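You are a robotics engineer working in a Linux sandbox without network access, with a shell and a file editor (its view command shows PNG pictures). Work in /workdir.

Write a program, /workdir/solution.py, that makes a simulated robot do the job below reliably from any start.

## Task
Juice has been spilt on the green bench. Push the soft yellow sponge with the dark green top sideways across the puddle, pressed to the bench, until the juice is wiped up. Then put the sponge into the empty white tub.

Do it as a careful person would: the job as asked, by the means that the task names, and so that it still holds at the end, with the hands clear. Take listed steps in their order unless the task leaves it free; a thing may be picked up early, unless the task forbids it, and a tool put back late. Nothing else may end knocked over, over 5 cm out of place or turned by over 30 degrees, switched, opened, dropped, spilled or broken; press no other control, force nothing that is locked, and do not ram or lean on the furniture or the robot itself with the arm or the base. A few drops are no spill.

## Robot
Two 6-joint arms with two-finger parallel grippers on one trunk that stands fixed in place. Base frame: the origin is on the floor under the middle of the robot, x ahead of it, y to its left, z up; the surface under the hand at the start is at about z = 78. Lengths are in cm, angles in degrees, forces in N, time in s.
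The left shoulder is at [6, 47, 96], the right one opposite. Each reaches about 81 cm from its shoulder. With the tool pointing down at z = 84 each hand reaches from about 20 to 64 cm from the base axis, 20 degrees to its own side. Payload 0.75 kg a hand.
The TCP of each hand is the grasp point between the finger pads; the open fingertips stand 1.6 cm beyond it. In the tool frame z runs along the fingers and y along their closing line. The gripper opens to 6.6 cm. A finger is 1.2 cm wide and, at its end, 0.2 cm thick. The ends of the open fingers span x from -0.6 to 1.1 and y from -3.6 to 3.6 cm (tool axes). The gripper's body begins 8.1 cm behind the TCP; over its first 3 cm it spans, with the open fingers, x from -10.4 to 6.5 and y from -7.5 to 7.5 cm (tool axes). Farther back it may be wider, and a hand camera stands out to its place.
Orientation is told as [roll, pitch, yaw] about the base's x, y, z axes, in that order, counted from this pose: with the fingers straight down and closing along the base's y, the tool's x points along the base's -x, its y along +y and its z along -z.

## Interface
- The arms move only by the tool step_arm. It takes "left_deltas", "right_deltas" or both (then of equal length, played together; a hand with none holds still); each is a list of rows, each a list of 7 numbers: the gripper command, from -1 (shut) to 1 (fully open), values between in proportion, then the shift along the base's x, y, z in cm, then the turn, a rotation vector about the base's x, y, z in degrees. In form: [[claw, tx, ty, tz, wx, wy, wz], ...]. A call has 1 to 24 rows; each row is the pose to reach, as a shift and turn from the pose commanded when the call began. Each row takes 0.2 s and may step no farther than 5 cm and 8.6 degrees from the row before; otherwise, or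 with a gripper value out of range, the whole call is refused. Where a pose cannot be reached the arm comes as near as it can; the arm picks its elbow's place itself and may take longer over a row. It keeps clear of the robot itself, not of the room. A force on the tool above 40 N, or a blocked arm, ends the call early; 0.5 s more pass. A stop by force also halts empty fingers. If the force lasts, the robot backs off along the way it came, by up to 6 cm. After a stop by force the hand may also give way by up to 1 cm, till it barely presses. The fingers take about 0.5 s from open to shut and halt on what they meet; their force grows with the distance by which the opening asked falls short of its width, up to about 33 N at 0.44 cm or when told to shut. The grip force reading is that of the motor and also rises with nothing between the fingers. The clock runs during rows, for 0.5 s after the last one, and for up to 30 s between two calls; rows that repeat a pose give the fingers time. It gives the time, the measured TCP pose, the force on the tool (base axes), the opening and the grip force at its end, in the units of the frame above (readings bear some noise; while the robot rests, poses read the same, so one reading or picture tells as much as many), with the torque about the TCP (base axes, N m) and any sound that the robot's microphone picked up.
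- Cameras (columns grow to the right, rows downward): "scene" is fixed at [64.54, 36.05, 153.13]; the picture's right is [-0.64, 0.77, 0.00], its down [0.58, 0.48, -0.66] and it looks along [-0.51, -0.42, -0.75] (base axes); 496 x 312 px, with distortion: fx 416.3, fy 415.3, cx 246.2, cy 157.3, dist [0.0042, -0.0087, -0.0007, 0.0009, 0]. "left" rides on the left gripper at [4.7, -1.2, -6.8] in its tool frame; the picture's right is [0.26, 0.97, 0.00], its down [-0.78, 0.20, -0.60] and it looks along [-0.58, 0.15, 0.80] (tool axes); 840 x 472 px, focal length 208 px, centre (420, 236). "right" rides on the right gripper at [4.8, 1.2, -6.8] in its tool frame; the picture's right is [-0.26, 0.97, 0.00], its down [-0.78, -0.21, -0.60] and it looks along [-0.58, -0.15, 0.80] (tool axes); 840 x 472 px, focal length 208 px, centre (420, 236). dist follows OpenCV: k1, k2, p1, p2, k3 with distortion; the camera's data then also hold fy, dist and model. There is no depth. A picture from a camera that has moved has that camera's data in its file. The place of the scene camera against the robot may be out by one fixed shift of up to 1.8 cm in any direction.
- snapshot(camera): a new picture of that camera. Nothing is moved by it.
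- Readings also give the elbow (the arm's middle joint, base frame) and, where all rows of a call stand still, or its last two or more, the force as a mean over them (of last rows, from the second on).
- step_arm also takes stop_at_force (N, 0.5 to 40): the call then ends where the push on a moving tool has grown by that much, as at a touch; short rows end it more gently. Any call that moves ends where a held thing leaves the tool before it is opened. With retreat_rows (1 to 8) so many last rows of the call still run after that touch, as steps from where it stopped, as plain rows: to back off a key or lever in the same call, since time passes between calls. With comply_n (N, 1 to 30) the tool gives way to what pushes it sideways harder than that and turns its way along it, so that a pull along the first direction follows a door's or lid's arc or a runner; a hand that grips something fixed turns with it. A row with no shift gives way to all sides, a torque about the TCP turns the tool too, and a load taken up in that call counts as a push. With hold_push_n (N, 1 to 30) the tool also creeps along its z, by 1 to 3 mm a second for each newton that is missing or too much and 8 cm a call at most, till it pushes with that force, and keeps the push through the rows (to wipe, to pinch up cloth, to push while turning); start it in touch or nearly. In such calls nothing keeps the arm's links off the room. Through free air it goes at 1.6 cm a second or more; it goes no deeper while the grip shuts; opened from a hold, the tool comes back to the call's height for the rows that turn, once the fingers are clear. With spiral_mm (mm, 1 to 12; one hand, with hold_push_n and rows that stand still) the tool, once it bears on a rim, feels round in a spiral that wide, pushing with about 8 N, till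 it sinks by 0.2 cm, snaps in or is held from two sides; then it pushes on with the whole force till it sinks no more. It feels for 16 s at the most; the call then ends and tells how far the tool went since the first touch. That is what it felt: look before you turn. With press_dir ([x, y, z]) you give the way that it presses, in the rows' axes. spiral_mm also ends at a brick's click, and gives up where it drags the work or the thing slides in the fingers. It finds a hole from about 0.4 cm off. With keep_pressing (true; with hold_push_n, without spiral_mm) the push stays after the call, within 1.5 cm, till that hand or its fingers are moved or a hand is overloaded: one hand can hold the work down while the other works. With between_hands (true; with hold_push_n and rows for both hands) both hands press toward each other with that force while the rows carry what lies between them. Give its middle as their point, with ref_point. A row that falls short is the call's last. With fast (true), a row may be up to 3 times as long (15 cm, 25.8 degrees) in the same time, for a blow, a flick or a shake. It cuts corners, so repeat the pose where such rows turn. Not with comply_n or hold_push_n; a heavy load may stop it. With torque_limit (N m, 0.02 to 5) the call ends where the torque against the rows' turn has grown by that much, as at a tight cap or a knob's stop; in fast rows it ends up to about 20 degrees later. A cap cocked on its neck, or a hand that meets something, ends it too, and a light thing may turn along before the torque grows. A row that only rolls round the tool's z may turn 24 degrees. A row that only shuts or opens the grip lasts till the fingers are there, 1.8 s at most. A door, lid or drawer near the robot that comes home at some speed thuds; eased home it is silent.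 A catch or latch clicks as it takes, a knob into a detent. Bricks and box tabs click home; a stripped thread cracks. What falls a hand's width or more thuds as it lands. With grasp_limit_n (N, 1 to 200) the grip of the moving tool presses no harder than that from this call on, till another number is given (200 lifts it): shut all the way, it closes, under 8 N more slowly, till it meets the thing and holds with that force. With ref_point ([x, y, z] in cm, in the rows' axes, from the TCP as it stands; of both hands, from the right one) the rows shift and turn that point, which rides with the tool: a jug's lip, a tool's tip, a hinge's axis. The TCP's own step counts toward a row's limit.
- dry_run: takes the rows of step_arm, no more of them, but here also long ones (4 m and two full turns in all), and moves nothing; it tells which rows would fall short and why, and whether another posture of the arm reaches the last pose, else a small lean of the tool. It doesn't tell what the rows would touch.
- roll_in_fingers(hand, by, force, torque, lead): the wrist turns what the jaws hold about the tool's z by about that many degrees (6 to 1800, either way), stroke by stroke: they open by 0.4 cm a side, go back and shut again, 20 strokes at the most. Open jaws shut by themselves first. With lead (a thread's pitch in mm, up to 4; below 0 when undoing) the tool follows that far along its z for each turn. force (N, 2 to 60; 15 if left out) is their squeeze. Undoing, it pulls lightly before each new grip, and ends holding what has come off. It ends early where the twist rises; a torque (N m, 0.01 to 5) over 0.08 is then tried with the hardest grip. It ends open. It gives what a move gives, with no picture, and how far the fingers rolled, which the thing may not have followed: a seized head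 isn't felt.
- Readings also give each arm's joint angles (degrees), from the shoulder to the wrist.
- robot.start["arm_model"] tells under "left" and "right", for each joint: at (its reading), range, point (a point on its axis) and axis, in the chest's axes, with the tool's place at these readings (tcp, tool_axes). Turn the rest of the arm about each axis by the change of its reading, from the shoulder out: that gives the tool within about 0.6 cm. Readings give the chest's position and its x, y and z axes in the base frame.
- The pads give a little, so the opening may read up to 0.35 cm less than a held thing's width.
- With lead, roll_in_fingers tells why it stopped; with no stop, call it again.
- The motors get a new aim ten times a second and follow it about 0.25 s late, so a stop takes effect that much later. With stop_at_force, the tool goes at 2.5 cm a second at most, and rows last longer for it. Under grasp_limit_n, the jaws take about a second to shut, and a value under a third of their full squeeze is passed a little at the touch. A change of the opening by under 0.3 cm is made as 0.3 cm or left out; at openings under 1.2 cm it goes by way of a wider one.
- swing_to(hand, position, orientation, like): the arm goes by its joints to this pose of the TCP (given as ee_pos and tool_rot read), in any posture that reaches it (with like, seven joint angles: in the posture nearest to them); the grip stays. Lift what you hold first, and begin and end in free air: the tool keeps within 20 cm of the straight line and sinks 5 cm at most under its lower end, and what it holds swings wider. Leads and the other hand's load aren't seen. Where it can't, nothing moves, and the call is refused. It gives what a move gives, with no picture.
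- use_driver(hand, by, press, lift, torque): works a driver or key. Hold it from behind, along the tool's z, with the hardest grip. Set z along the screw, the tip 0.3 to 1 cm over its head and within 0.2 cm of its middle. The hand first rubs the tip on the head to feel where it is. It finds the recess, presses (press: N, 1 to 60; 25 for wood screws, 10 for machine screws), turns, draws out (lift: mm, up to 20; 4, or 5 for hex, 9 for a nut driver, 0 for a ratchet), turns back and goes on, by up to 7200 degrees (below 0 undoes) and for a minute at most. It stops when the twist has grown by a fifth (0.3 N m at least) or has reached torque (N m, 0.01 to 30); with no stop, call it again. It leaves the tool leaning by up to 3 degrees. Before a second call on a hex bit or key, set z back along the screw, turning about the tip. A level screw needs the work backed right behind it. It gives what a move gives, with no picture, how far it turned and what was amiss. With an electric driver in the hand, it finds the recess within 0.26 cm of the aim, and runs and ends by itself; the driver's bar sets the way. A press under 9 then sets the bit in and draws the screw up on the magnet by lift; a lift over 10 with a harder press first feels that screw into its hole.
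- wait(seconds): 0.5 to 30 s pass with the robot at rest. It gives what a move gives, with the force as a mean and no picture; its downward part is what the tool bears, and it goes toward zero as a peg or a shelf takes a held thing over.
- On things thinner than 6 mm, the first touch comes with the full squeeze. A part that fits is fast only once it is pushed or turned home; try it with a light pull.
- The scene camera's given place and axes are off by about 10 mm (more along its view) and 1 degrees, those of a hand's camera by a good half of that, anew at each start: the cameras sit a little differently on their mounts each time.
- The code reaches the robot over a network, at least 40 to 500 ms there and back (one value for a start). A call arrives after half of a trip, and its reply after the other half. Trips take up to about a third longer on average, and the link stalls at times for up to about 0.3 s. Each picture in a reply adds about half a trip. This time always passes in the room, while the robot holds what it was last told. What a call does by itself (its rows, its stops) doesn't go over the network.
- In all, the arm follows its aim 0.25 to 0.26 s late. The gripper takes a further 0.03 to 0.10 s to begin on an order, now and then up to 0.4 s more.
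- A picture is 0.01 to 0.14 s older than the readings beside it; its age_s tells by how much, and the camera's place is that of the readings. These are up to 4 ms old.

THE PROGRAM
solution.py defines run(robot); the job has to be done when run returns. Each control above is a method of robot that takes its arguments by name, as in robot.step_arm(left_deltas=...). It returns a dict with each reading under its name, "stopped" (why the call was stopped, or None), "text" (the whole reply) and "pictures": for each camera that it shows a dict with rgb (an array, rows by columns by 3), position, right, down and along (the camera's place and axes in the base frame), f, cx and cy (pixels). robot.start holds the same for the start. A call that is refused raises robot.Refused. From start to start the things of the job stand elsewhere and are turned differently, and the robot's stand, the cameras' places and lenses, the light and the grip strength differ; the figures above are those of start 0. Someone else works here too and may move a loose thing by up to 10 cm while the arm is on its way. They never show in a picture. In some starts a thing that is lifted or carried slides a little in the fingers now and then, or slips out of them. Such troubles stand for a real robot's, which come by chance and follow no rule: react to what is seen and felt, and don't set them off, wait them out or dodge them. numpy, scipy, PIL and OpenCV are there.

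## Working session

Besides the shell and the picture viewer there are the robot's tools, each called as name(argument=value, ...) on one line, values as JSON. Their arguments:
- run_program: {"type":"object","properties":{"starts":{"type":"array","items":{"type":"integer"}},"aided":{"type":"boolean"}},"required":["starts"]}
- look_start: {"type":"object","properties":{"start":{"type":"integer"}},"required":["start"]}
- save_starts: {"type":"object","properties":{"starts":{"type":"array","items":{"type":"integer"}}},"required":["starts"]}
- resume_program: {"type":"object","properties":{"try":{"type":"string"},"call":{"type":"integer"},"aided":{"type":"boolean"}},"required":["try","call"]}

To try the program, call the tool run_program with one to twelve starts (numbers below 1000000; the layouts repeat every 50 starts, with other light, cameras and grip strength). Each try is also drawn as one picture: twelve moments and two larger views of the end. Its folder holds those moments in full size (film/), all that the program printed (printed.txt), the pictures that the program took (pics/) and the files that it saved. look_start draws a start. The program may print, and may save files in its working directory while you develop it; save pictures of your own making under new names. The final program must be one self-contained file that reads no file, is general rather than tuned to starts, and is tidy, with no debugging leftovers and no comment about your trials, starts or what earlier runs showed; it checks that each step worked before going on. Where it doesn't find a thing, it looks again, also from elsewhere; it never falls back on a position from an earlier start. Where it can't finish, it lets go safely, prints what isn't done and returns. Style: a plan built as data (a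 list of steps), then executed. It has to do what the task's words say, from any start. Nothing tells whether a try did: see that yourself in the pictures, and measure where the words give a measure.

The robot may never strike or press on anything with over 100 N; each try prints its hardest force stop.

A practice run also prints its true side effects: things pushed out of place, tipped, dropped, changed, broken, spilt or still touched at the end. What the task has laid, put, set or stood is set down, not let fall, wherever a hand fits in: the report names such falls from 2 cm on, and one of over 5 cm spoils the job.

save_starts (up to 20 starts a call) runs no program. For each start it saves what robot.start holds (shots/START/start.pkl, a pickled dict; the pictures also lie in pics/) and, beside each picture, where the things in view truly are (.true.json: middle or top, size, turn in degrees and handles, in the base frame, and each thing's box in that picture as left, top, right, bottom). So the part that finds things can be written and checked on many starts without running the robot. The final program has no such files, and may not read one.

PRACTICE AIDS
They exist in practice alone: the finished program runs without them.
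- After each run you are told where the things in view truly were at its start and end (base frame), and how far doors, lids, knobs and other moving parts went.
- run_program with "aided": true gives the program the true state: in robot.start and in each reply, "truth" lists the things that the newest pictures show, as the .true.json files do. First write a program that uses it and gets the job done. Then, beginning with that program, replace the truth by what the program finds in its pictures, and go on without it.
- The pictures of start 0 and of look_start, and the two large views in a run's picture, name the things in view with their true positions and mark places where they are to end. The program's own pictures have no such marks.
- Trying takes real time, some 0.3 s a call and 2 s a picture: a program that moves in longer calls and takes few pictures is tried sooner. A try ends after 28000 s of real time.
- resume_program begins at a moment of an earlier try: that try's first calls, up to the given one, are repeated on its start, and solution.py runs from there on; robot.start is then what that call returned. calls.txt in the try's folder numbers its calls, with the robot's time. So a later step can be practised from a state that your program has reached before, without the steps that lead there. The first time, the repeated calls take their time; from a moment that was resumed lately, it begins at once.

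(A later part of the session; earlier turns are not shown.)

run_program(starts=[1,2,5,7,9,12,13,18], aided=true)

```text
start 1: the program ran to its end; ended at 25 s after 27 calls; force stops 0; side effects: sponge was laid on the spill, not wiped over it; picture: runs/004_start1/film.png
truly, at the start (base frame, cm): sponge middle [41.4, -21.3, 79.6]; spare tub middle [36.4, 27.6, 80.7], turned -106.0 degrees; hinge lug middle [54.2, 19.4, 79.8], turned 56.0 degrees; hinge lug middle [54.8, 25.5, 79.2], turned 116.0 degrees; hinge lug middle [54.2, 21.0, 79.4], turned -39.0 degrees; hinge lug middle [55.8, 26.1, 80.1], turned -62.0 degrees; hinge lug middle [54.7, 27.3, 78.6], turned -112.0 degrees; hinge lug middle [54.2, 30.0, 79.7], turned 165.0 degrees; hinge lug middle [55.7, 22.9, 79.2], turned 125.0 degrees; hinge lug middle [56.0, 29.5, 80.0], turned 118.0 degrees; hinge lug middle [55.8, 20.7, 79.2], turned 178.0 degrees; hinge lug middle [58.1, 22.5, 80.3], turned -43.0 degrees; hinge lug middle [56.8, 25.2, 78.5], turned -178.0 degrees; hinge lug middle [56.5, 28.0, 78.6], turned 100.0 degrees; turquoise parts tub middle [59.7, 25.8, 81.7], turned 82.0 degrees; hinge lug middle [58.4, 21.6, 79.4], turned 1.0 degrees
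truly, at the end (base frame, cm): sponge middle [41.4, -21.3, 79.6]; spare tub middle [36.4, 27.6, 80.7], turned -106.0 degrees; rubber stamp middle [54.0, -20.0, 81.9], turned -90.0 degrees; ink pad middle [54.6, -34.0, 78.9], turned 90.0 degrees; white paper scrap middle [59.5, 9.5, 78.1], its own corners [[63.5, 8.6, 78.0], [61.4, 13.2, 78.0], [55.5, 10.4, 78.0], [57.6, 5.9, 78.0]], 100% lying open; hinge lug middle [54.2, 19.4, 79.8], turned 56.0 degrees; hinge lug middle [54.2, 21.0, 79.4], turned -39.0 degrees; hinge lug middle [59.0, 17.7, 79.5], turned 93.0 degrees; ink pad lid middle [62.0, -34.0, 79.5], turned to 180.0 degrees (shut 0.0, open 180.0); hinge lug middle [57.9, 18.1, 79.2], turned -18.0 degrees; hinge lug middle [55.8, 20.7, 79.2], turned 178.0 degrees; hinge lug middle [55.7, 22.9, 79.2], turned 125.0 degrees; hinge lug middle [59.0, 18.2, 79.8], turned 178.0 degrees; hinge lug middle [58.4, 21.6, 79.4], turned 1.0 degrees; hinge lug middle [54.8, 25.5, 79.2], turned 116.0 degrees; hinge lug middle [59.6, 19.8, 79.8], turned 20.0 degrees
truly, parts that move: ink pad lid turns from 0 (shut) to 180 (open) degrees: 180 at the start, 180 to 180 on the way, 180 at the end

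start 2: the program ran to its end; ended at 33 s after 27 calls; force stops 0; side effects: sponge was laid on the spill, not wiped over it; picture: runs/004_start2/film.png
truly, at the start (base frame, cm): sponge middle [42.6, -23.5, 79.6]; spare tub middle [30.5, 23.6, 80.7], turned -172.0 degrees; rubber stamp middle [54.0, -15.0, 81.9], turned -90.0 degrees; ink pad middle [54.6, -29.0, 78.9], turned 90.0 degrees; ink pad lid middle [62.0, -29.0, 79.5], turned to 180.0 degrees (shut 0.0, open 180.0); hinge lug middle [55.8, 25.7, 79.2], turned 178.0 degrees; hinge lug middle [57.9, 23.1, 79.2], turned -18.0 degrees; hinge lug middle [59.0, 22.7, 79.5], turned 93.0 degrees; hinge lug middle [58.1, 27.4, 80.3], turned -43.0 degrees; hinge lug middle [58.4, 26.5, 79.4], turned 1.0 degrees; hinge lug middle [59.0, 23.1, 79.8], turned 178.0 degrees; hinge lug middle [59.7, 24.7, 79.8], turned 20.0 degrees; hinge lug middle [56.8, 30.2, 78.5], turned -178.0 degrees; white paper scrap middle [59.5, 14.5, 78.1], its own corners [[63.5, 13.6, 78.0], [61.4, 18.1, 78.0], [55.5, 15.4, 78.0], [57.6, 10.9, 78.0]], 100% lying open; hinge lug middle [60.6, 22.3, 79.7], turned 99.0 degrees; turquoise parts tub middle [59.7, 30.8, 81.7], turned 82.0 degrees
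truly, at the end (base frame, cm): sponge middle [42.6, -23.5, 79.6]; spare tub middle [30.5, 23.6, 80.7], turned -172.0 degrees; rubber stamp middle [54.0, -15.0, 81.9], turned -90.0 degrees; ink pad middle [54.6, -29.0, 78.9], turned 90.0 degrees; ink pad lid middle [62.0, -29.0, 79.5], turned to 180.0 degrees (shut 0.0, open 180.0); white paper scrap middle [59.5, 14.5, 78.1], its own corners [[63.5, 13.6, 78.0], [61.4, 18.1, 78.0], [55.5, 15.4, 78.0], [57.6, 10.9, 78.0]], 100% lying open; hinge lug middle [59.0, 22.7, 79.5], turned 93.0 degrees; hinge lug middle [60.6, 22.3, 79.7], turned 99.0 degrees; hinge lug middle [59.0, 23.1, 79.8], turned 178.0 degrees; hinge lug middle [59.7, 24.7, 79.8], turned 20.0 degrees; hinge lug middle [58.1, 27.4, 80.3], turned -43.0 degrees; hinge lug middle [62.2, 23.5, 78.5], turned 28.0 degrees; hinge lug middle [63.1, 21.8, 78.6], turned 111.0 degrees; hinge lug middle [58.9, 27.6, 78.6], turned 169.0 degrees; hinge lug middle [63.3, 23.0, 79.4], turned 173.0 degrees; hinge lug middle [58.8, 29.7, 79.6], turned -165.0 degrees
truly, parts that move: ink pad lid turns from 0 (shut) to 180 (open) degrees: 180 at the start, 180 to 180 on the way, 180 at the end

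start 5: the program ran to its end; ended at 26 s after 27 calls; force stops 0; side effects: sponge was laid on the spill, not wiped over it; picture: runs/004_start5/film.png
truly, at the start (base frame, cm): sponge middle [36.5, -28.1, 79.6]; spare tub middle [36.2, 11.2, 80.7], turned -96.0 degrees; rubber stamp middle [54.0, -25.0, 81.9], turned -90.0 degrees; hinge lug middle [54.2, 14.3, 79.8], turned 56.0 degrees; hinge lug middle [54.4, 13.1, 78.6], turned 59.0 degrees; hinge lug middle [54.2, 16.0, 79.4], turned -39.0 degrees; hinge lug middle [54.8, 20.5, 79.2], turned 116.0 degrees; hinge lug middle [55.8, 15.7, 79.2], turned 178.0 degrees; hinge lug middle [55.7, 17.9, 79.2], turned 125.0 degrees; hinge lug middle [55.8, 21.1, 80.1], turned -62.0 degrees; hinge lug middle [57.9, 13.1, 79.2], turned -18.0 degrees; ink pad middle [54.6, -39.0, 78.9], turned 90.0 degrees; hinge lug middle [59.0, 12.7, 79.5], turned 93.0 degrees; hinge lug middle [54.7, 22.3, 78.6], turned -112.0 degrees; hinge lug middle [58.1, 17.4, 80.3], turned -43.0 degrees; hinge lug middle [58.4, 16.5, 79.4], turned 1.0 degrees
truly, at the end (base frame, cm): sponge middle [36.5, -28.1, 79.6]; spare tub middle [36.2, 11.2, 80.7], turned -96.0 degrees; rubber stamp middle [54.0, -25.0, 81.9], turned -90.0 degrees; hinge lug middle [54.4, 13.1, 78.6], turned 59.0 degrees; hinge lug middle [54.2, 14.3, 79.8], turned 56.0 degrees; hinge lug middle [54.2, 16.0, 79.4], turned -39.0 degrees; white paper scrap middle [59.5, 4.5, 78.1], its own corners [[63.5, 3.6, 78.0], [61.4, 8.1, 78.0], [55.5, 5.4, 78.0], [57.6, 0.9, 78.0]], 100% lying open; hinge lug middle [55.8, 15.7, 79.2], turned 178.0 degrees; ink pad middle [54.6, -39.0, 78.9], turned 90.0 degrees; hinge lug middle [57.9, 13.1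, 79.2], turned -18.0 degrees; hinge lug middle [59.0, 12.7, 79.5], turned 93.0 degrees; hinge lug middle [55.7, 17.9, 79.2], turned 125.0 degrees; hinge lug middle [54.8, 20.5, 79.2], turned 116.0 degrees; hinge lug middle [59.0, 13.1, 79.8], turned 178.0 degrees; hinge lug middle [58.4, 16.5, 79.4], turned 1.0 degrees; hinge lug middle [58.1, 17.4, 80.3], turned -43.0 degrees
truly, parts that move: ink pad lid turns from 0 (shut) to 180 (open) degrees: 180 at the start, 180 to 180 on the way, 180 at the end

start 7: the program ran to its end; ended at 30 s after 27 calls; force stops 0; side effects: sponge was laid on the spill, not wiped over it; picture: runs/004_start7/film.png
truly, at the start (base frame, cm): sponge middle [40.7, -28.6, 79.6]; spare tub middle [39.4, 14.6, 80.7], turned 68.0 degrees; rubber stamp middle [59.0, -20.0, 81.9], turned -90.0 degrees; hinge lug middle [59.2, 19.3, 79.8], turned 56.0 degrees; ink pad middle [59.6, -34.0, 78.9], turned 90.0 degrees; hinge lug middle [59.2, 21.0, 79.4], turned -39.0 degrees; hinge lug middle [60.8, 20.7, 79.2], turned 178.0 degrees; hinge lug middle [60.7, 22.9, 79.2], turned 125.0 degrees; hinge lug middle [59.8, 25.5, 79.2], turned 116.0 degrees; hinge lug middle [62.9, 18.1, 79.2], turned -18.0 degrees; hinge lug middle [60.8, 26.1, 80.1], turned -62.0 degrees; white paper scrap middle [64.5, 9.5, 78.1], its own corners [[68.5, 8.6, 78.0], [66.4, 13.1, 78.0], [60.5, 10.4, 78.0], [62.6, 5.9, 78.0]], 100% lying open; hinge lug middle [63.4, 21.5, 79.4], turned 1.0 degrees; hinge lug middle [63.1, 22.4, 80.3], turned -43.0 degrees; hinge lug middle [64.0, 18.1, 79.8], turned 178.0 degrees; hinge lug middle [59.7, 27.3, 78.6], turned -112.0 degrees
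truly, at the end (base frame, cm): sponge middle [40.7, -28.6, 79.6]; spare tub middle [39.4, 14.6, 80.7], turned 68.0 degrees; rubber stamp middle [59.0, -20.0, 81.9], turned -90.0 degrees; ink pad middle [59.6, -34.0, 78.9], turned 90.0 degrees; hinge lug middle [59.2, 19.3, 79.8], turned 56.0 degrees; white paper scrap middle [64.5, 9.5, 78.1], its own corners [[68.5, 8.6, 78.0], [66.4, 13.1, 78.0], [60.5, 10.4, 78.0], [62.6, 5.9, 78.0]], 100% lying open; hinge lug middle [59.2, 21.0, 79.4], turned -39.0 degrees; hinge lug middle [60.8, 20.7, 79.2], turned 178.0 degrees; hinge lug middle [62.9, 18.1, 79.2], turned -18.0 degrees; hinge lug middle [60.7, 22.9, 79.2], turned 125.0 degrees; ink pad lid middle [67.0, -34.0, 79.5], turned to 180.0 degrees (shut 0.0, open 180.0); hinge lug middle [64.0, 18.1, 79.8], turned 178.0 degrees; hinge lug middle [59.8, 25.5, 79.2], turned 116.0 degrees; hinge lug middle [63.4, 21.5, 79.4], turned 1.0 degrees; hinge lug middle [64.7, 19.7, 79.8], turned 20.0 degrees; hinge lug middle [63.1, 22.4, 80.3], turned -43.0 degrees
truly, parts that move: ink pad lid turns from 0 (shut) to 180 (open) degrees: 180 at the start, 180 to 180 on the way, 180 at the end

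start 9: the program ran to its end; ended at 27 s after 27 calls; force stops 0; side effects: sponge was laid on the spill, not wiped over it; picture: runs/004_start9/film.png
truly, at the start (base frame, cm): sponge middle [36.1, -21.9, 79.6]; spare tub middle [29.4, 8.1, 80.7], turned 111.0 degrees; white paper scrap middle [59.5, 9.5, 78.1], its own corners [[63.5, 8.6, 78.0], [61.4, 13.1, 78.0], [55.5, 10.4, 78.0], [57.6, 5.9, 78.0]], 100% lying open; hinge lug middle [55.7, 22.9, 79.2], turned 125.0 degrees; hinge lug middle [54.8, 25.5, 79.2], turned 116.0 degrees; hinge lug middle [59.0, 18.1, 79.8], turned 178.0 degrees; hinge lug middle [58.4, 21.5, 79.4], turned 1.0 degrees; hinge lug middle [58.1, 22.4, 80.3], turned -43.0 degrees; hinge lug middle [59.7, 19.7, 79.8], turned 20.0 degrees; hinge lug middle [55.8, 26.1, 80.1], turned -62.0 degrees; rubber stamp middle [54.0, -20.0, 81.9], turned -90.0 degrees; hinge lug middle [56.8, 25.2, 78.5], turned -178.0 degrees; hinge lug middle [58.9, 22.6, 78.6], turned 169.0 degrees; turquoise parts tub middle [59.7, 25.8, 81.7], turned 82.0 degrees; hinge lug middle [58.8, 24.7, 79.6], turned -165.0 degrees; hinge lug middle [56.0, 29.5, 80.0], turned 118.0 degrees
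truly, at the end (base frame, cm): sponge middle [36.1, -21.9, 79.6]; spare tub middle [29.4, 8.1, 80.7], turned 111.0 degrees; rubber stamp middle [54.0, -20.0, 81.9], turned -90.0 degrees; ink pad middle [54.6, -34.0, 78.9], turned 90.0 degrees; white paper scrap middle [59.5, 9.5, 78.1], its own corners [[63.5, 8.6, 78.0], [61.4, 13.1, 78.0], [55.5, 10.4, 78.0], [57.6, 5.9, 78.0]], 100% lying open; ink pad lid middle [62.0, -34.0, 79.5], turned to 180.0 degrees (shut 0.0, open 180.0); hinge lug middle [55.7, 22.9, 79.2], turned 125.0 degrees; hinge lug middle [54.8, 25.5, 79.2], turned 116.0 degrees; hinge lug middle [59.7, 19.7, 79.8], turned 20.0 degrees; hinge lug middle [58.1, 22.4, 80.3], turned -43.0 degrees; hinge lug middle [55.8, 26.1, 80.1], turned -62.0 degrees; hinge lug middle [58.9, 22.6, 78.6], turned 169.0 degrees; hinge lug middle [56.8, 25.2, 78.5], turned -178.0 degrees; hinge lug middle [58.8, 24.7, 79.6], turned -165.0 degrees; turquoise parts tub middle [59.7, 25.8, 81.7], turned 82.0 degrees; hinge lug middle [56.5, 28.0, 78.6], turned 100.0 degrees
truly, parts that move: ink pad lid turns from 0 (shut) to 180 (open) degrees: 180 at the start, 180 to 180 on the way, 180 at the end

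start 12: the program ran to its end; ended at 26 s after 27 calls; force stops 0; side effects: sponge was laid on the spill, not wiped over it; picture: runs/004_start12/film.png
truly, at the start (base frame, cm): sponge middle [36.8, -31.7, 79.6]; spare tub middle [44.6, 6.6, 80.7], turned 4.0 degrees; ink pad middle [59.6, -39.0, 78.9], turned 90.0 degrees; rubber stamp middle [59.0, -25.0, 81.9], turned -90.0 degrees; ink pad lid middle [67.0, -39.0, 79.5], turned to 180.0 degrees (shut 0.0, open 180.0); hinge lug middle [60.8, 21.1, 80.1], turned -62.0 degrees; hinge lug middle [64.0, 13.1, 79.8], turned 178.0 degrees; white paper scrap middle [64.5, 4.5, 78.1], its own corners [[68.5, 3.6, 78.0], [66.4, 8.1, 78.0], [60.5, 5.4, 78.0], [62.6, 0.9, 78.0]], 100% lying open; hinge lug middle [64.7, 14.7, 79.8], turned 20.0 degrees; hinge lug middle [63.9, 17.6, 78.6], turned 169.0 degrees; turquoise parts tub middle [64.7, 20.8, 81.7], turned 82.0 degrees; hinge lug middle [63.8, 19.7, 79.6], turned -165.0 degrees; hinge lug middle [67.2, 13.5, 78.5], turned 28.0 degrees; hinge lug middle [64.4, 20.1, 79.2], turned -164.0 degrees; hinge lug middle [68.1, 11.8, 78.6], turned 111.0 degrees; hinge lug middle [68.3, 13.0, 79.4], turned 173.0 degrees
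truly, at the end (base frame, cm): sponge middle [36.8, -31.7, 79.6]; spare tub middle [42.2, 11.1, 80.7], turned 3.0 degrees; rubber stamp middle [59.0, -25.0, 81.9], turned -90.0 degrees; white paper scrap middle [64.5, 4.5, 78.1], its own corners [[68.5, 3.6, 78.0], [66.4, 8.1, 78.0], [60.5, 5.4, 78.0], [62.6, 0.9, 78.0]], 100% lying open; ink pad middle [59.6, -39.0, 78.9], turned 90.0 degrees; turquoise parts tub middle [64.7, 20.8, 81.7], turned 82.0 degrees; ink pad lid middle [67.0, -39.0, 79.5], turned to 180.0 degrees (shut 0.0, open 180.0); hinge lug middle [68.8, 17.2, 79.4], turned -37.0 degrees; hinge lug middle [68.1, 20.1, 79.3], turned -24.0 degrees; hinge lug middle [68.7, 17.5, 79.8], turned -173.0 degrees; hinge lug middle [69.1, 19.5, 78.6], turned -41.0 degrees; hinge lug middle [61.0, 29.8, 78.9], turned -92.0 degrees; hinge lug middle [65.0, 24.4, 79.4], turned -65.0 degrees; white paper scrap middle [72.8, 7.8, 78.1], its own corners [[75.4, 5.8, 78.0], [73.6, 11.0, 78.0], [70.2, 9.8, 78.0], [72.0, 4.6, 78.0]], 100% lying open; hinge lug middle [67.2, 22.6, 79.3], turned -129.0 degrees
truly, parts that move: ink pad lid turns from 0 (shut) to 180 (open) degrees: 180 at the start, 180 to 180 on the way, 180 at the end
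tubhi ['left hand out of reach, approached as far as the arm can: row 3 (row 3: the arm is stretched; short by 0.5 cm and 0.0 degrees)'] None

start 13: the program ran to its end; ended at 26 s after 27 calls; force stops 0; side effects: sponge was laid on the spill, not wiped over it; picture: runs/004_start13/film.png
truly, at the start (base frame, cm): sponge middle [32.0, -7.5, 79.6]; spare tub middle [34.3, 19.5, 80.7], turned -69.0 degrees; rubber stamp middle [54.0, -20.0, 81.9], turned -90.0 degrees; ink pad middle [54.6, -34.0, 78.9], turned 90.0 degrees; white paper scrap middle [59.5, 9.5, 78.1], its own corners [[63.5, 8.6, 78.0], [61.4, 13.1, 78.0], [55.5, 10.4, 78.0], [57.6, 5.9, 78.0]], 100% lying open; hinge lug middle [59.0, 17.7, 79.5], turned 93.0 degrees; hinge lug middle [57.9, 18.1, 79.2], turned -18.0 degrees; ink pad lid middle [62.0, -34.0, 79.5], turned to 180.0 degrees (shut 0.0, open 180.0); hinge lug middle [60.6, 17.3, 79.7], turned 99.0 degrees; hinge lug middle [58.1, 22.4, 80.3], turned -43.0 degrees; hinge lug middle [59.0, 18.1, 79.8], turned 178.0 degrees; hinge lug middle [58.4, 21.5, 79.4], turned 1.0 degrees; turquoise parts tub middle [59.7, 25.8, 81.7], turned 82.0 degrees
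truly, at the end (base frame, cm): sponge middle [32.0, -7.5, 79.6]; spare tub middle [34.3, 19.5, 80.7], turned -69.0 degrees; rubber stamp middle [54.0, -20.0, 81.9], turned -90.0 degrees; ink pad middle [54.6, -34.0, 78.9], turned 90.0 degrees; white paper scrap middle [59.5, 9.5, 78.1], its own corners [[63.5, 8.6, 78.0], [61.4, 13.1, 78.0], [55.5, 10.4, 78.0], [57.6, 5.9, 78.0]], 100% lying open; ink pad lid middle [62.0, -34.0, 79.5], turned to 180.0 degrees (shut 0.0, open 180.0); hinge lug middle [59.7, 19.7, 79.8], turned 20.0 degrees; hinge lug middle [58.8, 24.7, 79.6], turned -165.0 degrees; turquoise parts tub middle [59.7, 25.8, 81.7], turned 82.0 degrees; hinge lug middle [63.1, 20.2, 79.4], turned 167.0 degrees; hinge lug middle [59.4, 25.1, 79.2], turned -164.0 degrees; white paper scrap middle [67.8, 12.8, 78.1], its own corners [[70.4, 10.8, 78.0], [68.6, 16.0, 78.0], [65.2, 14.8, 78.0], [67.0, 9.6, 78.0]], 100% lying open; hinge lug middle [63.8, 22.2, 79.4], turned -37.0 degrees; hinge lug middle [63.7, 22.5, 79.8], turned -173.0 degrees; hinge lug middle [63.1, 25.1, 79.3], turned -24.0 degrees; hinge lug middle [64.1, 24.5, 78.6], turned -41.0 degrees
truly, parts that move: ink pad lid turns from 0 (shut) to 180 (open) degrees: 180 at the start, 180 to 180 on the way, 180 at the end

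start 18: the program ran to its end; ended at 36 s after 27 calls; force stops 0; side effects: sponge was laid on the spill, not wiped over it; picture: runs/004_start18/film.png
truly, at the start (base frame, cm): sponge middle [28.8, -19.9, 79.6]; spare tub middle [40.2, 17.1, 80.7], turned 95.0 degrees; hinge lug middle [54.2, 19.3, 79.8], turned 56.0 degrees; hinge lug middle [54.2, 21.0, 79.4], turned -39.0 degrees; hinge lug middle [54.8, 25.5, 79.2], turned 116.0 degrees; hinge lug middle [55.7, 22.9, 79.2], turned 125.0 degrees; hinge lug middle [55.8, 20.7, 79.2], turned 178.0 degrees; hinge lug middle [55.8, 26.1, 80.1], turned -62.0 degrees; hinge lug middle [54.7, 27.3, 78.6], turned -112.0 degrees; hinge lug middle [58.1, 22.4, 80.3], turned -43.0 degrees; hinge lug middle [58.4, 21.5, 79.4], turned 1.0 degrees; hinge lug middle [56.8, 25.2, 78.5], turned -178.0 degrees; hinge lug middle [54.2, 30.0, 79.7], turned 165.0 degrees; hinge lug middle [56.0, 29.5, 80.0], turned 118.0 degrees; hinge lug middle [59.0, 18.1, 79.8], turned 178.0 degrees; hinge lug middle [59.7, 19.7, 79.8], turned 20.0 degrees
truly, at the end (base frame, cm): sponge middle [28.8, -19.9, 79.6]; spare tub middle [40.2, 17.1, 80.7], turned 95.0 degrees; rubber stamp middle [54.0, -20.0, 81.9], turned -90.0 degrees; ink pad middle [54.6, -34.0, 78.9], turned 90.0 degrees; white paper scrap middle [59.5, 9.5, 78.1], its own corners [[63.5, 8.6, 78.0], [61.4, 13.1, 78.0], [55.5, 10.4, 78.0], [57.6, 5.9, 78.0]], 100% lying open; hinge lug middle [54.2, 19.3, 79.8], turned 56.0 degrees; hinge lug middle [54.2, 21.0, 79.4], turned -39.0 degrees; hinge lug middle [55.8, 20.7, 79.2], turned 178.0 degrees; ink pad lid middle [62.0, -34.0, 79.5], turned to 180.0 degrees (shut 0.0, open 180.0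); hinge lug middle [55.7, 22.9, 79.2], turned 125.0 degrees; hinge lug middle [59.0, 18.1, 79.8], turned 178.0 degrees; hinge lug middle [58.4, 21.5, 79.4], turned 1.0 degrees; hinge lug middle [54.8, 25.5, 79.2], turned 116.0 degrees; hinge lug middle [59.7, 19.7, 79.8], turned 20.0 degrees; hinge lug middle [58.1, 22.4, 80.3], turned -43.0 degrees; hinge lug middle [55.8, 26.1, 80.1], turned -62.0 degrees
truly, parts that move: ink pad lid turns from 0 (shut) to 180 (open) degrees: 180 at the start, 180 to 180 on the way, 180 at the end
```

```bash
cd /workdir; for s in 1 7 18; do echo == $s; python3 dev/kin.py runs/004_start$s/log.pkl right | cut -c1-100; done; cat > dev/sheet.py <<'E'
import pickle,cv2,numpy as np,sys
def pics(path):
    L=pickle.load(open(path,'rb')); out=[]
    for t,rows,kw,x in L[1:]:
        if rows is None:
            for c,p in x['pictures'].items(): out.append((t,c,p,x))
    return out
def sheet(ims,cols,out='dev/m0.png',scale=0.5):
    ims=[cv2.resize(i,(int(840*scale),int(472*scale)),interpolation=cv2.INTER_AREA) for i in ims]
    while len(ims)%cols: ims.append(np.zeros_like(ims[0]))
    cv2.imwrite(out,np.vstack([np.hstack(ims[k:k+cols]) for k in range(0,len(ims),cols)])[...,::-1])
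if __name__=='__main__':
    ims=[]
    for s in (2,9,12,18):
        for t,c,p,x in pics(f'runs/004_start{s}/log.pkl'):
            if t in('hi2',): continue
            im=p['rgb'].copy(); cv2.putText(im,f'{s} {t}',(5,460),0,1.2,(255,255,0),2); ims.append(im)
    sheet(ims,4,scale=.45)
E
python3 dev/sheet.py; python3 -c "
import pickle
L=pickle.load(open('runs/004_start1/log.pkl','rb')); print([k for k in L[2][3]])"
```

```text
== 1
over    dq [-15.2  11.6  -1.7   1.   -9.8 -59.9] lag [ 0.22  0.6  -0.55 -1.   -0.65 -0.07] fkerr 0.0
hi      dq [ -9.7 -15.7  41.2   1.8 -44.   -4.9] lag [ 0.49 -1.03  0.28 -1.58 -1.33  1.53] fkerr 0.0
lo      dq [ -0.1   4.9   6.3   1.1 -13.3  -1.4] lag [ 0.62  1.79 -0.34 -2.18 -1.45  2.36] fkerr 0.0
j1.5    dq [ 1.4 -0.6 -0.9  2.1  1.4  2. ] lag [ 0.68 -0.66 -0.95 -2.05 -0.61  2.62] fkerr 0.06 [0.2
j1.0    dq [-0.2 -0.  -0.1 -0.3 -0.5 -0.6] lag [ 0.43 -0.16 -0.33 -2.51 -0.82  2.45] fkerr 0.01 [8.8
j0.5    dq [-0.6 -0.1  0.3 -0.4 -0.5 -0.8] lag [ 0.53  0.4  -0.09 -2.83 -1.09  2.5 ] fkerr 0.04 [6.5
j0.0    dq [-0.4 -0.   0.4 -1.  -0.4 -0.9] lag [ 0.48  0.91  0.05 -2.62 -1.48  2.68] fkerr 0.05 [3.2
j-0.5   dq [-0.5  0.1  0.5 -0.6 -0.8 -0.9] lag [ 0.49  1.33  0.01 -2.81 -1.4   2.87] fkerr 0.04 [0.9
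j-1.0   dq [-0.7  0.4  0.8 -0.4 -1.4 -1. ] lag [ 0.68  1.42 -0.3  -3.15 -0.79  3.1 ] fkerr 0.03 [1.4
j-1.5   dq [-0.5  0.7  0.3 -0.6 -0.5 -0.8] lag [ 0.67  1.24 -0.11 -3.34 -1.09  3.11] fkerr 0.10 [0.3
j-1.0   dq [ 0.5  0.1 -0.  -0.4  0.1  0.9] lag [ 0.71  0.62 -0.59 -2.14 -0.42  2.95] fkerr 0.11 [1.1
j-0.5   dq [ 0.5 -0.  -0.1  1.1  0.8  0.9] lag [ 0.7   0.14 -1.01 -2.47 -0.47  2.85] fkerr 0.03 [-4.
j0.0    dq [ 0.5  0.  -0.7  0.3  0.9  0.8] lag [ 0.66 -0.39 -0.83 -2.02 -0.58  2.77] fkerr 0.05 [-3.
hold    dq [ 0.  -0.  -0.1  0.   0.1  0.2] lag [ 0.63 -0.37 -0.7  -2.07 -0.63  2.58] fkerr 0.06 [-0.
hi2     dq [ 0.  -5.5 -5.7 -0.5 13.2  1.2] lag [ 0.6  -1.06 -0.72 -2.05 -0.44  1.91] fkerr 0.04 [0.6
park    dq [  6.   -3.9 -11.4  -2.4  34.6  15.9] lag [ 0.78 -0.85 -0.94 -0.91  0.33  1.06] fkerr 0.0
== 7
over    dq [  2.3  10.6 -12.4   0.7   1.2 -42.1] lag [ 0.41  0.77 -0.94 -0.7   0.08 -0.07] fkerr 0.0
hi      dq [-19.3 -23.   49.9   7.6 -44.6 -20.4] lag [ 0.12 -0.85  0.62 -0.98 -1.39  1.17] fkerr 0.0
lo      dq [ -0.2   6.5   6.3   3.7 -14.4  -4.2] lag [ 0.36  1.33  0.29 -1.43 -1.47  1.49] fkerr 0.0
j1.5    dq [ 1.1 -0.9 -0.5  2.2  1.4  1.5] lag [ 0.76 -0.79 -0.73 -1.36 -0.59  2.21] fkerr 0.06 [-2.
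j1.0    dq [-0.2 -0.1 -0.1 -0.1 -0.2 -0.8] lag [ 0.42 -0.21 -0.17 -1.97 -1.19  2.22] fkerr 0.03 [3.4
j0.5    dq [-0.4 -0.   0.2 -0.6 -1.  -0.4] lag [ 0.32  0.31  0.12 -2.1  -0.98  1.92] fkerr 0.06 [6.0
j0.0    dq [-0.6  0.   0.6 -0.9 -0.7 -1. ] lag [ 0.41  0.77  0.06 -2.   -1.03  2.16] fkerr 0.04 [6.1
j-0.5   dq [-0.6  0.1  0.7  0.  -1.2 -1.4] lag [ 0.49  1.14 -0.12 -2.79 -0.6   2.81] fkerr 0.04 [0.9
j-1.0   dq [-0.6  0.5  0.3 -0.7 -0.3 -1.1] lag [ 0.62  1.17  0.05 -2.89 -1.1   3.17] fkerr 0.02 [2.9
j-1.5   dq [-0.6  0.5  0.5 -0.6 -0.7 -0.9] lag [ 0.7   1.15  0.1  -3.03 -1.18  3.37] fkerr 0.00 [4.3
j-1.0   dq [0.2 0.1 0.  0.5 0.4 0.8] lag [ 1.03  0.59 -0.41 -2.76 -0.86  3.28] fkerr 0.05 [-6.4, -3.
j-0.5   dq [ 0.8 -0.  -0.1 -0.1  0.3  1.5] lag [ 0.71  0.1  -0.82 -1.9  -0.42  2.5 ] fkerr 0.04 [-5.
j0.0    dq [ 0.4 -0.  -0.5  0.6  0.9  0.7] lag [ 0.8  -0.36 -0.83 -1.8  -0.61  2.53] fkerr 0.03 [-2.
hold    dq [ 0.1 -0.  -0.3  0.   0.1  0.1] lag [ 0.71 -0.31 -0.57 -1.8  -0.72  2.43] fkerr 0.05 [-1.
hi2     dq [ 0.  -6.9 -5.8 -3.3 14.3  4.5] lag [ 0.69 -0.58 -0.69 -1.71 -0.52  1.87] fkerr 0.05 [-0.
park    dq [ 16.7   1.7 -20.9  -8.3  35.9  32.1] lag [ 0.38  1.27 -0.91 -0.68  0.38  0.71] fkerr 0.0
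== 18
over    dq [ -5.1  20.8 -10.9   0.7  -9.9 -50. ] lag [ 0.54  0.67 -1.26 -0.89 -0.12  0.46] fkerr 0.0
hi      dq [ -4.2 -25.4  52.4  20.3 -35.1 -66.6] lag [ 0.61 -1.29  1.23 -0.26 -2.45  0.38] fkerr 0.0
lo      dq [  0.1   7.    6.1   5.8 -13.7  -8. ] lag [ 0.5   0.77  1.26  0.31 -2.64 -0.42] fkerr 0.0
j1.5    dq [ 1.5 -1.2 -0.1  2.8  1.3  1.5] lag [ 0.52 -1.05 -0.09 -0.29 -1.73  0.31] fkerr 0.02 [-1.
j1.0    dq [-0.3 -0.1 -0.  -0.1 -0.1 -1.1] lag [ 0.31 -0.45  0.45 -0.93 -2.4   0.62] fkerr 0.07 [5.6
j0.5    dq [-0.5 -0.   0.3 -0.9 -0.8 -0.3] lag [ 0.31  0.09  0.7  -0.75 -2.4   0.15] fkerr 0.05 [6.7
j0.0    dq [-0.5 -0.   0.6 -1.1 -0.8 -1.1] lag [ 0.31  0.62  0.56 -0.42 -2.33  0.52] fkerr 0.04 [2.7
j-0.5   dq [-0.5  0.2  0.4 -0.5 -0.7 -0.4] lag [ 0.33  0.89  0.67 -0.66 -2.38  0.14] fkerr 0.05 [1.7
j-1.0   dq [-0.5  0.5  0.5 -0.5 -0.9 -1.1] lag [ 0.32  0.89  0.65 -0.87 -2.23  0.48] fkerr 0.03 [1.2
j-1.5   dq [-0.6  0.4  0.3 -1.1 -0.2 -0.8] lag [ 0.45  0.96  0.88 -0.55 -2.75  0.55] fkerr 0.02 [2.7
j-1.0   dq [0.  0.  0.1 0.4 0.  0.3] lag [ 0.93  0.45  0.28 -0.21 -2.04  0.96] fkerr 0.08 [1.0, 1.2,
j-0.5   dq [ 0.6  0.1 -0.1  0.7  0.6  1. ] lag [ 0.8  -0.12 -0.15 -0.14 -1.87  0.71] fkerr 0.06 [-0.
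j0.0    dq [ 0.3 -0.1 -0.2  0.9  0.7  0.6] lag [ 0.96 -0.53 -0.49 -0.26 -1.79  0.9 ] fkerr 0.02 [-2.
hold    dq [ 0.1 -0.  -0.2  0.1  0.1 -0.1] lag [ 0.89 -0.51 -0.3  -0.41 -1.84  0.98] fkerr 0.05 [0.1
hi2     dq [-0.  -6.8 -5.9 -5.6 13.   8.4] lag [ 0.9  -1.25 -0.5  -1.17 -0.94  1.43] fkerr 0.04 [-2.
park    dq [  1.5   4.  -24.1 -21.3  26.9  78.8] lag [ 0.26  1.07 -0.93 -0.86  0.23  1.02] fkerr 0.0
['stopped', 'text', 'taken', 'truth', 'pictures']
```

View /workdir/dev/m0.png

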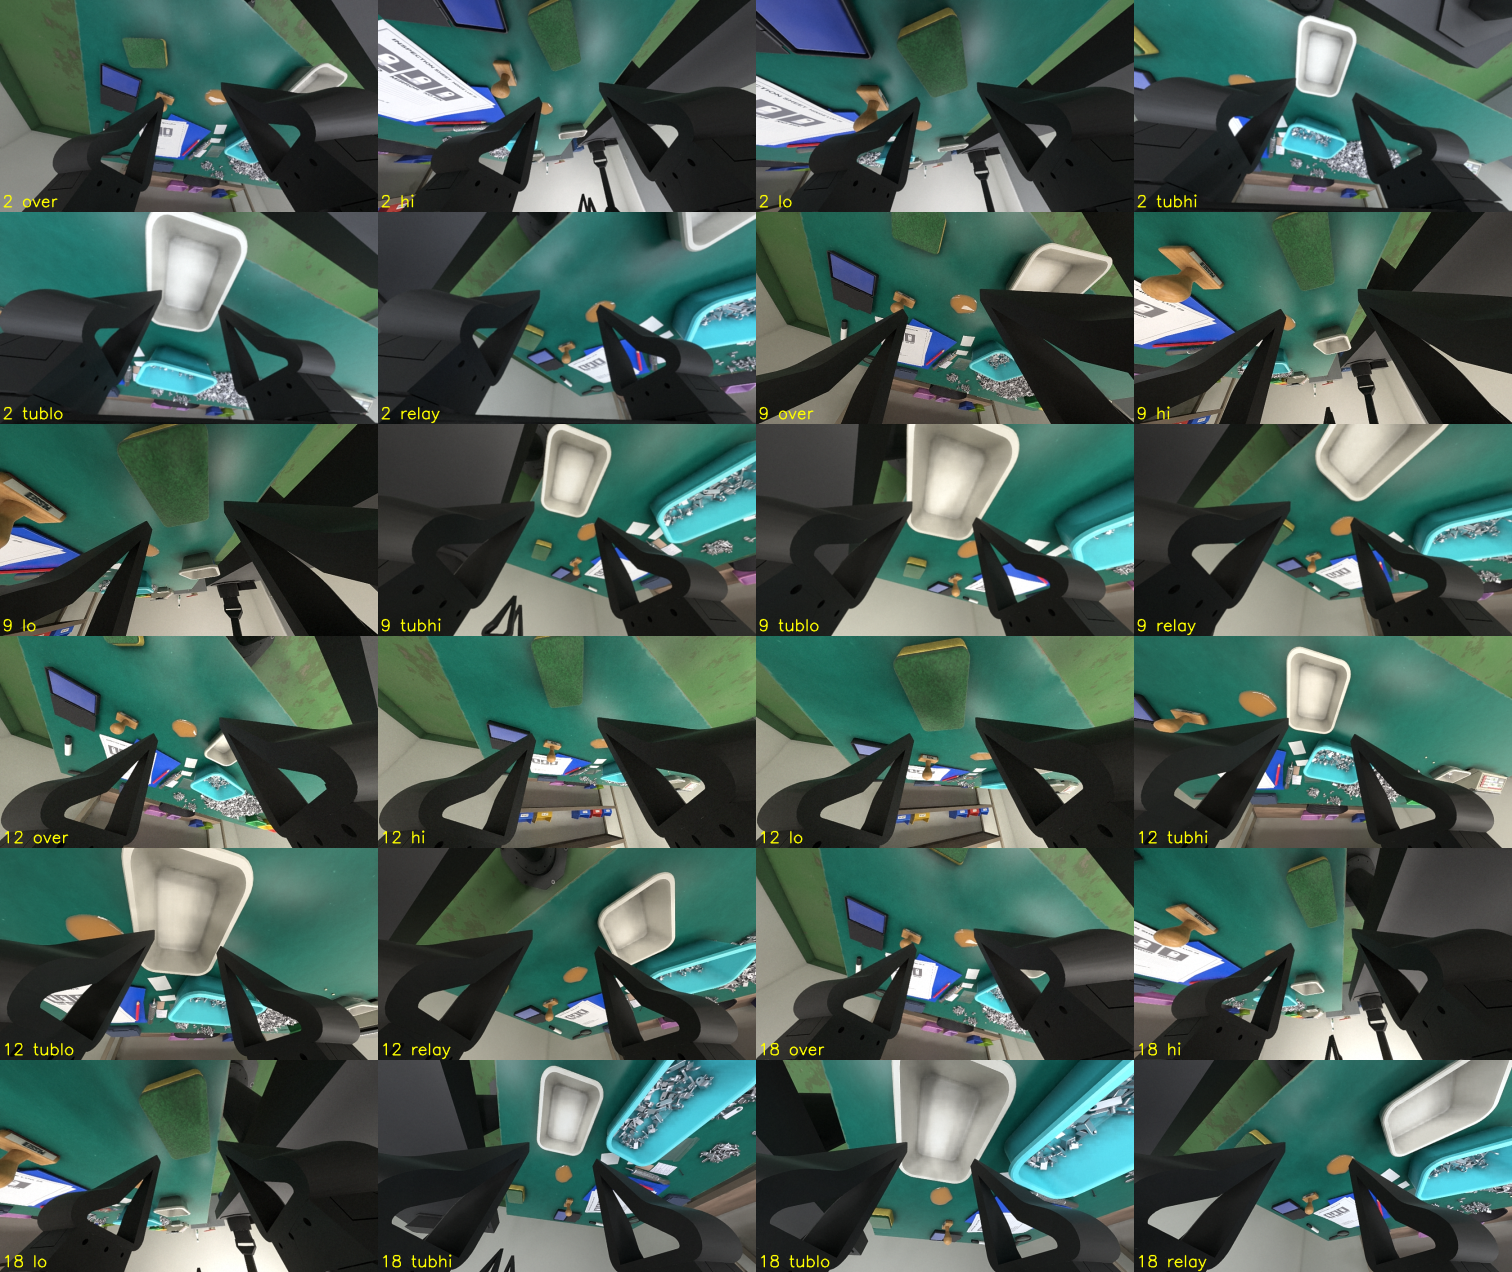

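```bash
cd /workdir; cat > dev/vis0.py <<'E'
import numpy as np, cv2, pickle, sys
from scipy.spatial.transform import Rotation as Ro
from scipy.optimize import least_squares
D=np.diag([-1.,1,-1])
def tool(rpy): return Ro.from_euler('xyz',rpy,degrees=True).as_matrix()@D
def load(path):
    L=pickle.load(open(path,'rb')); last=L[0][3]; out=[]
    for t,rows,kw,x in L:
        if 'right_ee_pos' in x: last=x
        for c,p in x.get('pictures',{}).items(): out.append((t,c,p,last,x.get('truth')))
    return out
class View:
    def __init__(s,p,st=None,side=None):
        s.rgb=p['rgb']; s.f=p['f']; s.c=np.array([p['cx'],p['cy']]); s.C=np.array(p['position']); s.R=np.array([p['right'],p['down'],p['along']]).T
        s.tcp=np.array(st[side+'_ee_pos']); s.T=tool(st[side+'_tool_rot'])
        s.hsv=cv2.cvtColor(cv2.GaussianBlur(np.float32(s.rgb)/255,(0,0),0.8),cv2.COLOR_RGB2HSV)
        h,sa,v=cv2.split(s.hsv); b=(h>150)&(h<185)&(sa>.4); s.bh=np.median(h[b]); s.bv=np.median(v[b])
        s.dark=(v<0.62*s.bv)&(sa*v<0.055)
    def proj(s,X,dm=np.zeros(3)):
        d=(np.atleast_2d(X)@s.T.T+s.tcp-s.C-s.T@dm)@s.R
        return s.c+s.f*d[:,:2]/d[:,2:]
def tips(v):
    out=[]
    for sg in (-1,1):
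        tip=np.array([.6,3.3*sg,1.6]); P=v.proj([tip,tip+[-1,0,0],tip+[.3,.65*sg,-1]])
        a=P[1]-P[0]; b=P[2]-P[0]; d=-(a/np.linalg.norm(a)+b/np.linalg.norm(b)); d/=np.linalg.norm(d)
        m=np.zeros(v.dark.shape,np.uint8); cv2.circle(m,tuple(int(k) for k in P[0]),60,1,-1)
        n,l,st,ce=cv2.connectedComponentsWithStats(cv2.morphologyEx(m&v.dark,cv2.MORPH_OPEN,np.ones((2,2),np.uint8)))
        k=1+np.argmax(st[1:,4]); yx=np.argwhere(l==k)[:,::-1]; sc=yx@d
        out.append(yx[sc>sc.max()-1].mean(0)+d*1.0)
    return np.array(out)
def mount(v):
    t=tips(v); X=np.array([[.6,-3.3,1.6],[.6,3.3,1.6]])
    r=least_squares(lambda dm:(v.proj(X,dm)-t).ravel(),np.zeros(3)); return r.x,np.abs(r.fun).max(),t
if __name__=='__main__':
    np.set_printoptions(suppress=True,linewidth=200,precision=2); crops=[]
    for s in (1,2,5,7,9,12,13,18):
        for side in ('right','left'):
            line=f'{s} {side[0]} '; first=True
            for t,c,p,st,tr in load(f'runs/004_start{s}/log.pkl'):
                if c!=side: continue
                v=View(p,st,c); dm,e,tp=mount(v); line+=f'{dm} {e:.1f} '
                if t in('lo','relay'):
                    for q in tp:
                        u,w=np.int32(q); cr=cv2.resize(v.rgb[w-20:w+30,u-25:u+25],None,fx=4,fy=4,interpolation=cv2.INTER_CUBIC)
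                        cv2.circle(cr,(int((q[0]-u+25.5)*4),int((q[1]-w+20.5)*4)),2,(255,0,0),-1); crops.append(cr)
            print(line)
    cv2.imwrite('dev/m0.png',np.vstack([np.hstack(crops[k:k+8]) for k in range(0,32,8)])[...,::-1])
E
python3 dev/vis0.py
```

```text
1 r [-0.12 -0.37  1.07] 0.7 [-0.08 -0.31  1.03] 0.8 [-0.12 -0.4   1.06] 0.9 [-0.13 -0.38  0.99] 0.8 [-0.11 -0.35  1.08] 0.6 
1 l [-1.02 -0.2   0.96] 0.6 [-1.91  0.52  1.71] 14.1 [-1.06 -0.11  0.83] 0.5 [-1.08 -0.19  0.98] 0.7 
2 r [ 0.27 -0.12 -0.42] 0.4 [ 0.34 -0.11 -0.47] 0.4 [ 0.25 -0.21 -0.43] 0.3 [ 0.24 -0.2  -0.62] 0.5 [ 0.31 -0.25 -0.34] 0.3 
2 l [-0.16 -0.26 -0.59] 0.9 [-0.17 -0.33 -0.69] 0.5 [-0.19 -0.27 -0.77] 0.4 [ 0.01 -0.17 -0.63] 0.0 
5 r [-0.9  -0.51  0.99] 0.4 [-0.82 -0.49  0.87] 0.8 [ 0.03 -1.15 -1.01] 2.5 [-0.89 -0.5   0.84] 0.8 [ 0.3  -1.27 -1.16] 4.9 
5 l [ 0.47 -0.03 -0.72] 0.2 [-1.3   0.69  0.16] 26.5 [ 0.43 -0.06 -0.83] 0.1 [ 0.45 -0.03 -0.73] 0.5 
7 r [-0.03 -0.91  0.09] 0.1 [ 0.03 -0.88  0.  ] 0.3 [-0.13 -0.78 -0.  ] 0.2 [-0.08 -0.88 -0.09] 0.4 [-1.02 -0.34  1.31] 10.7 
7 l [-0.5   0.56  0.35] 0.3 [-1.4   0.81  0.5 ] 19.3 [-0.45  0.57  0.3 ] 0.5 [-0.55  0.65  0.41] 0.2 
9 r [-1.04  0.05  1.44] 0.6 [-0.93  0.05  1.32] 1.2 [-0.98  0.06  1.4 ] 0.7 [-1.01  0.06  1.33] 0.9 [-0.94  0.02  1.44] 0.4 
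9 l [-0.32  0.16 -0.13] 0.5 [-0.29  0.15 -0.15] 0.6 [-0.26  0.17 -0.27] 0.2 [-0.19  0.2  -0.2 ] 0.5 
12 r [-0.25  0.16  0.32] 0.9 [-0.08  0.14  0.34] 0.0 [-0.71  0.33  0.8 ] 5.8 [-0.18  0.14  0.23] 0.2 [-0.19  0.16  0.44] 0.2 
12 l [-0.13  0.19  0.36] 0.5 [-0.1   0.16  0.22] 0.6 [-0.19  0.06  0.04] 0.1 [-0.18  0.18  0.4 ] 0.2 
13 r [-0.37  0.04 -0.04] 1.0 [-0.3   0.08 -0.08] 1.7 [-0.39  0.03 -0.02] 0.6 [-0.4   0.05 -0.11] 0.7 [-0.46  0.07 -0.  ] 0.7 
13 l [ 0.57  0.39 -0.29] 0.4 [ 0.58  0.45 -0.3 ] 1.0 [ 0.58  0.42 -0.4 ] 0.6 [ 0.64  0.46 -0.31] 0.8 
18 r [-0.03  0.12 -0.39] 0.5 [ 0.18  0.15 -0.49] 1.5 [-1.36 -0.36 -0.27] 25.0 [-1.43 -0.43  0.02] 23.9 [-1.28 -0.21 -0.32] 27.5 
18 l [-0.07  0.41  0.52] 0.2 [0.04 0.38 0.58] 0.8 [0.   0.39 0.34] 0.5 [-0.01  0.47  0.65] 0.2 
```

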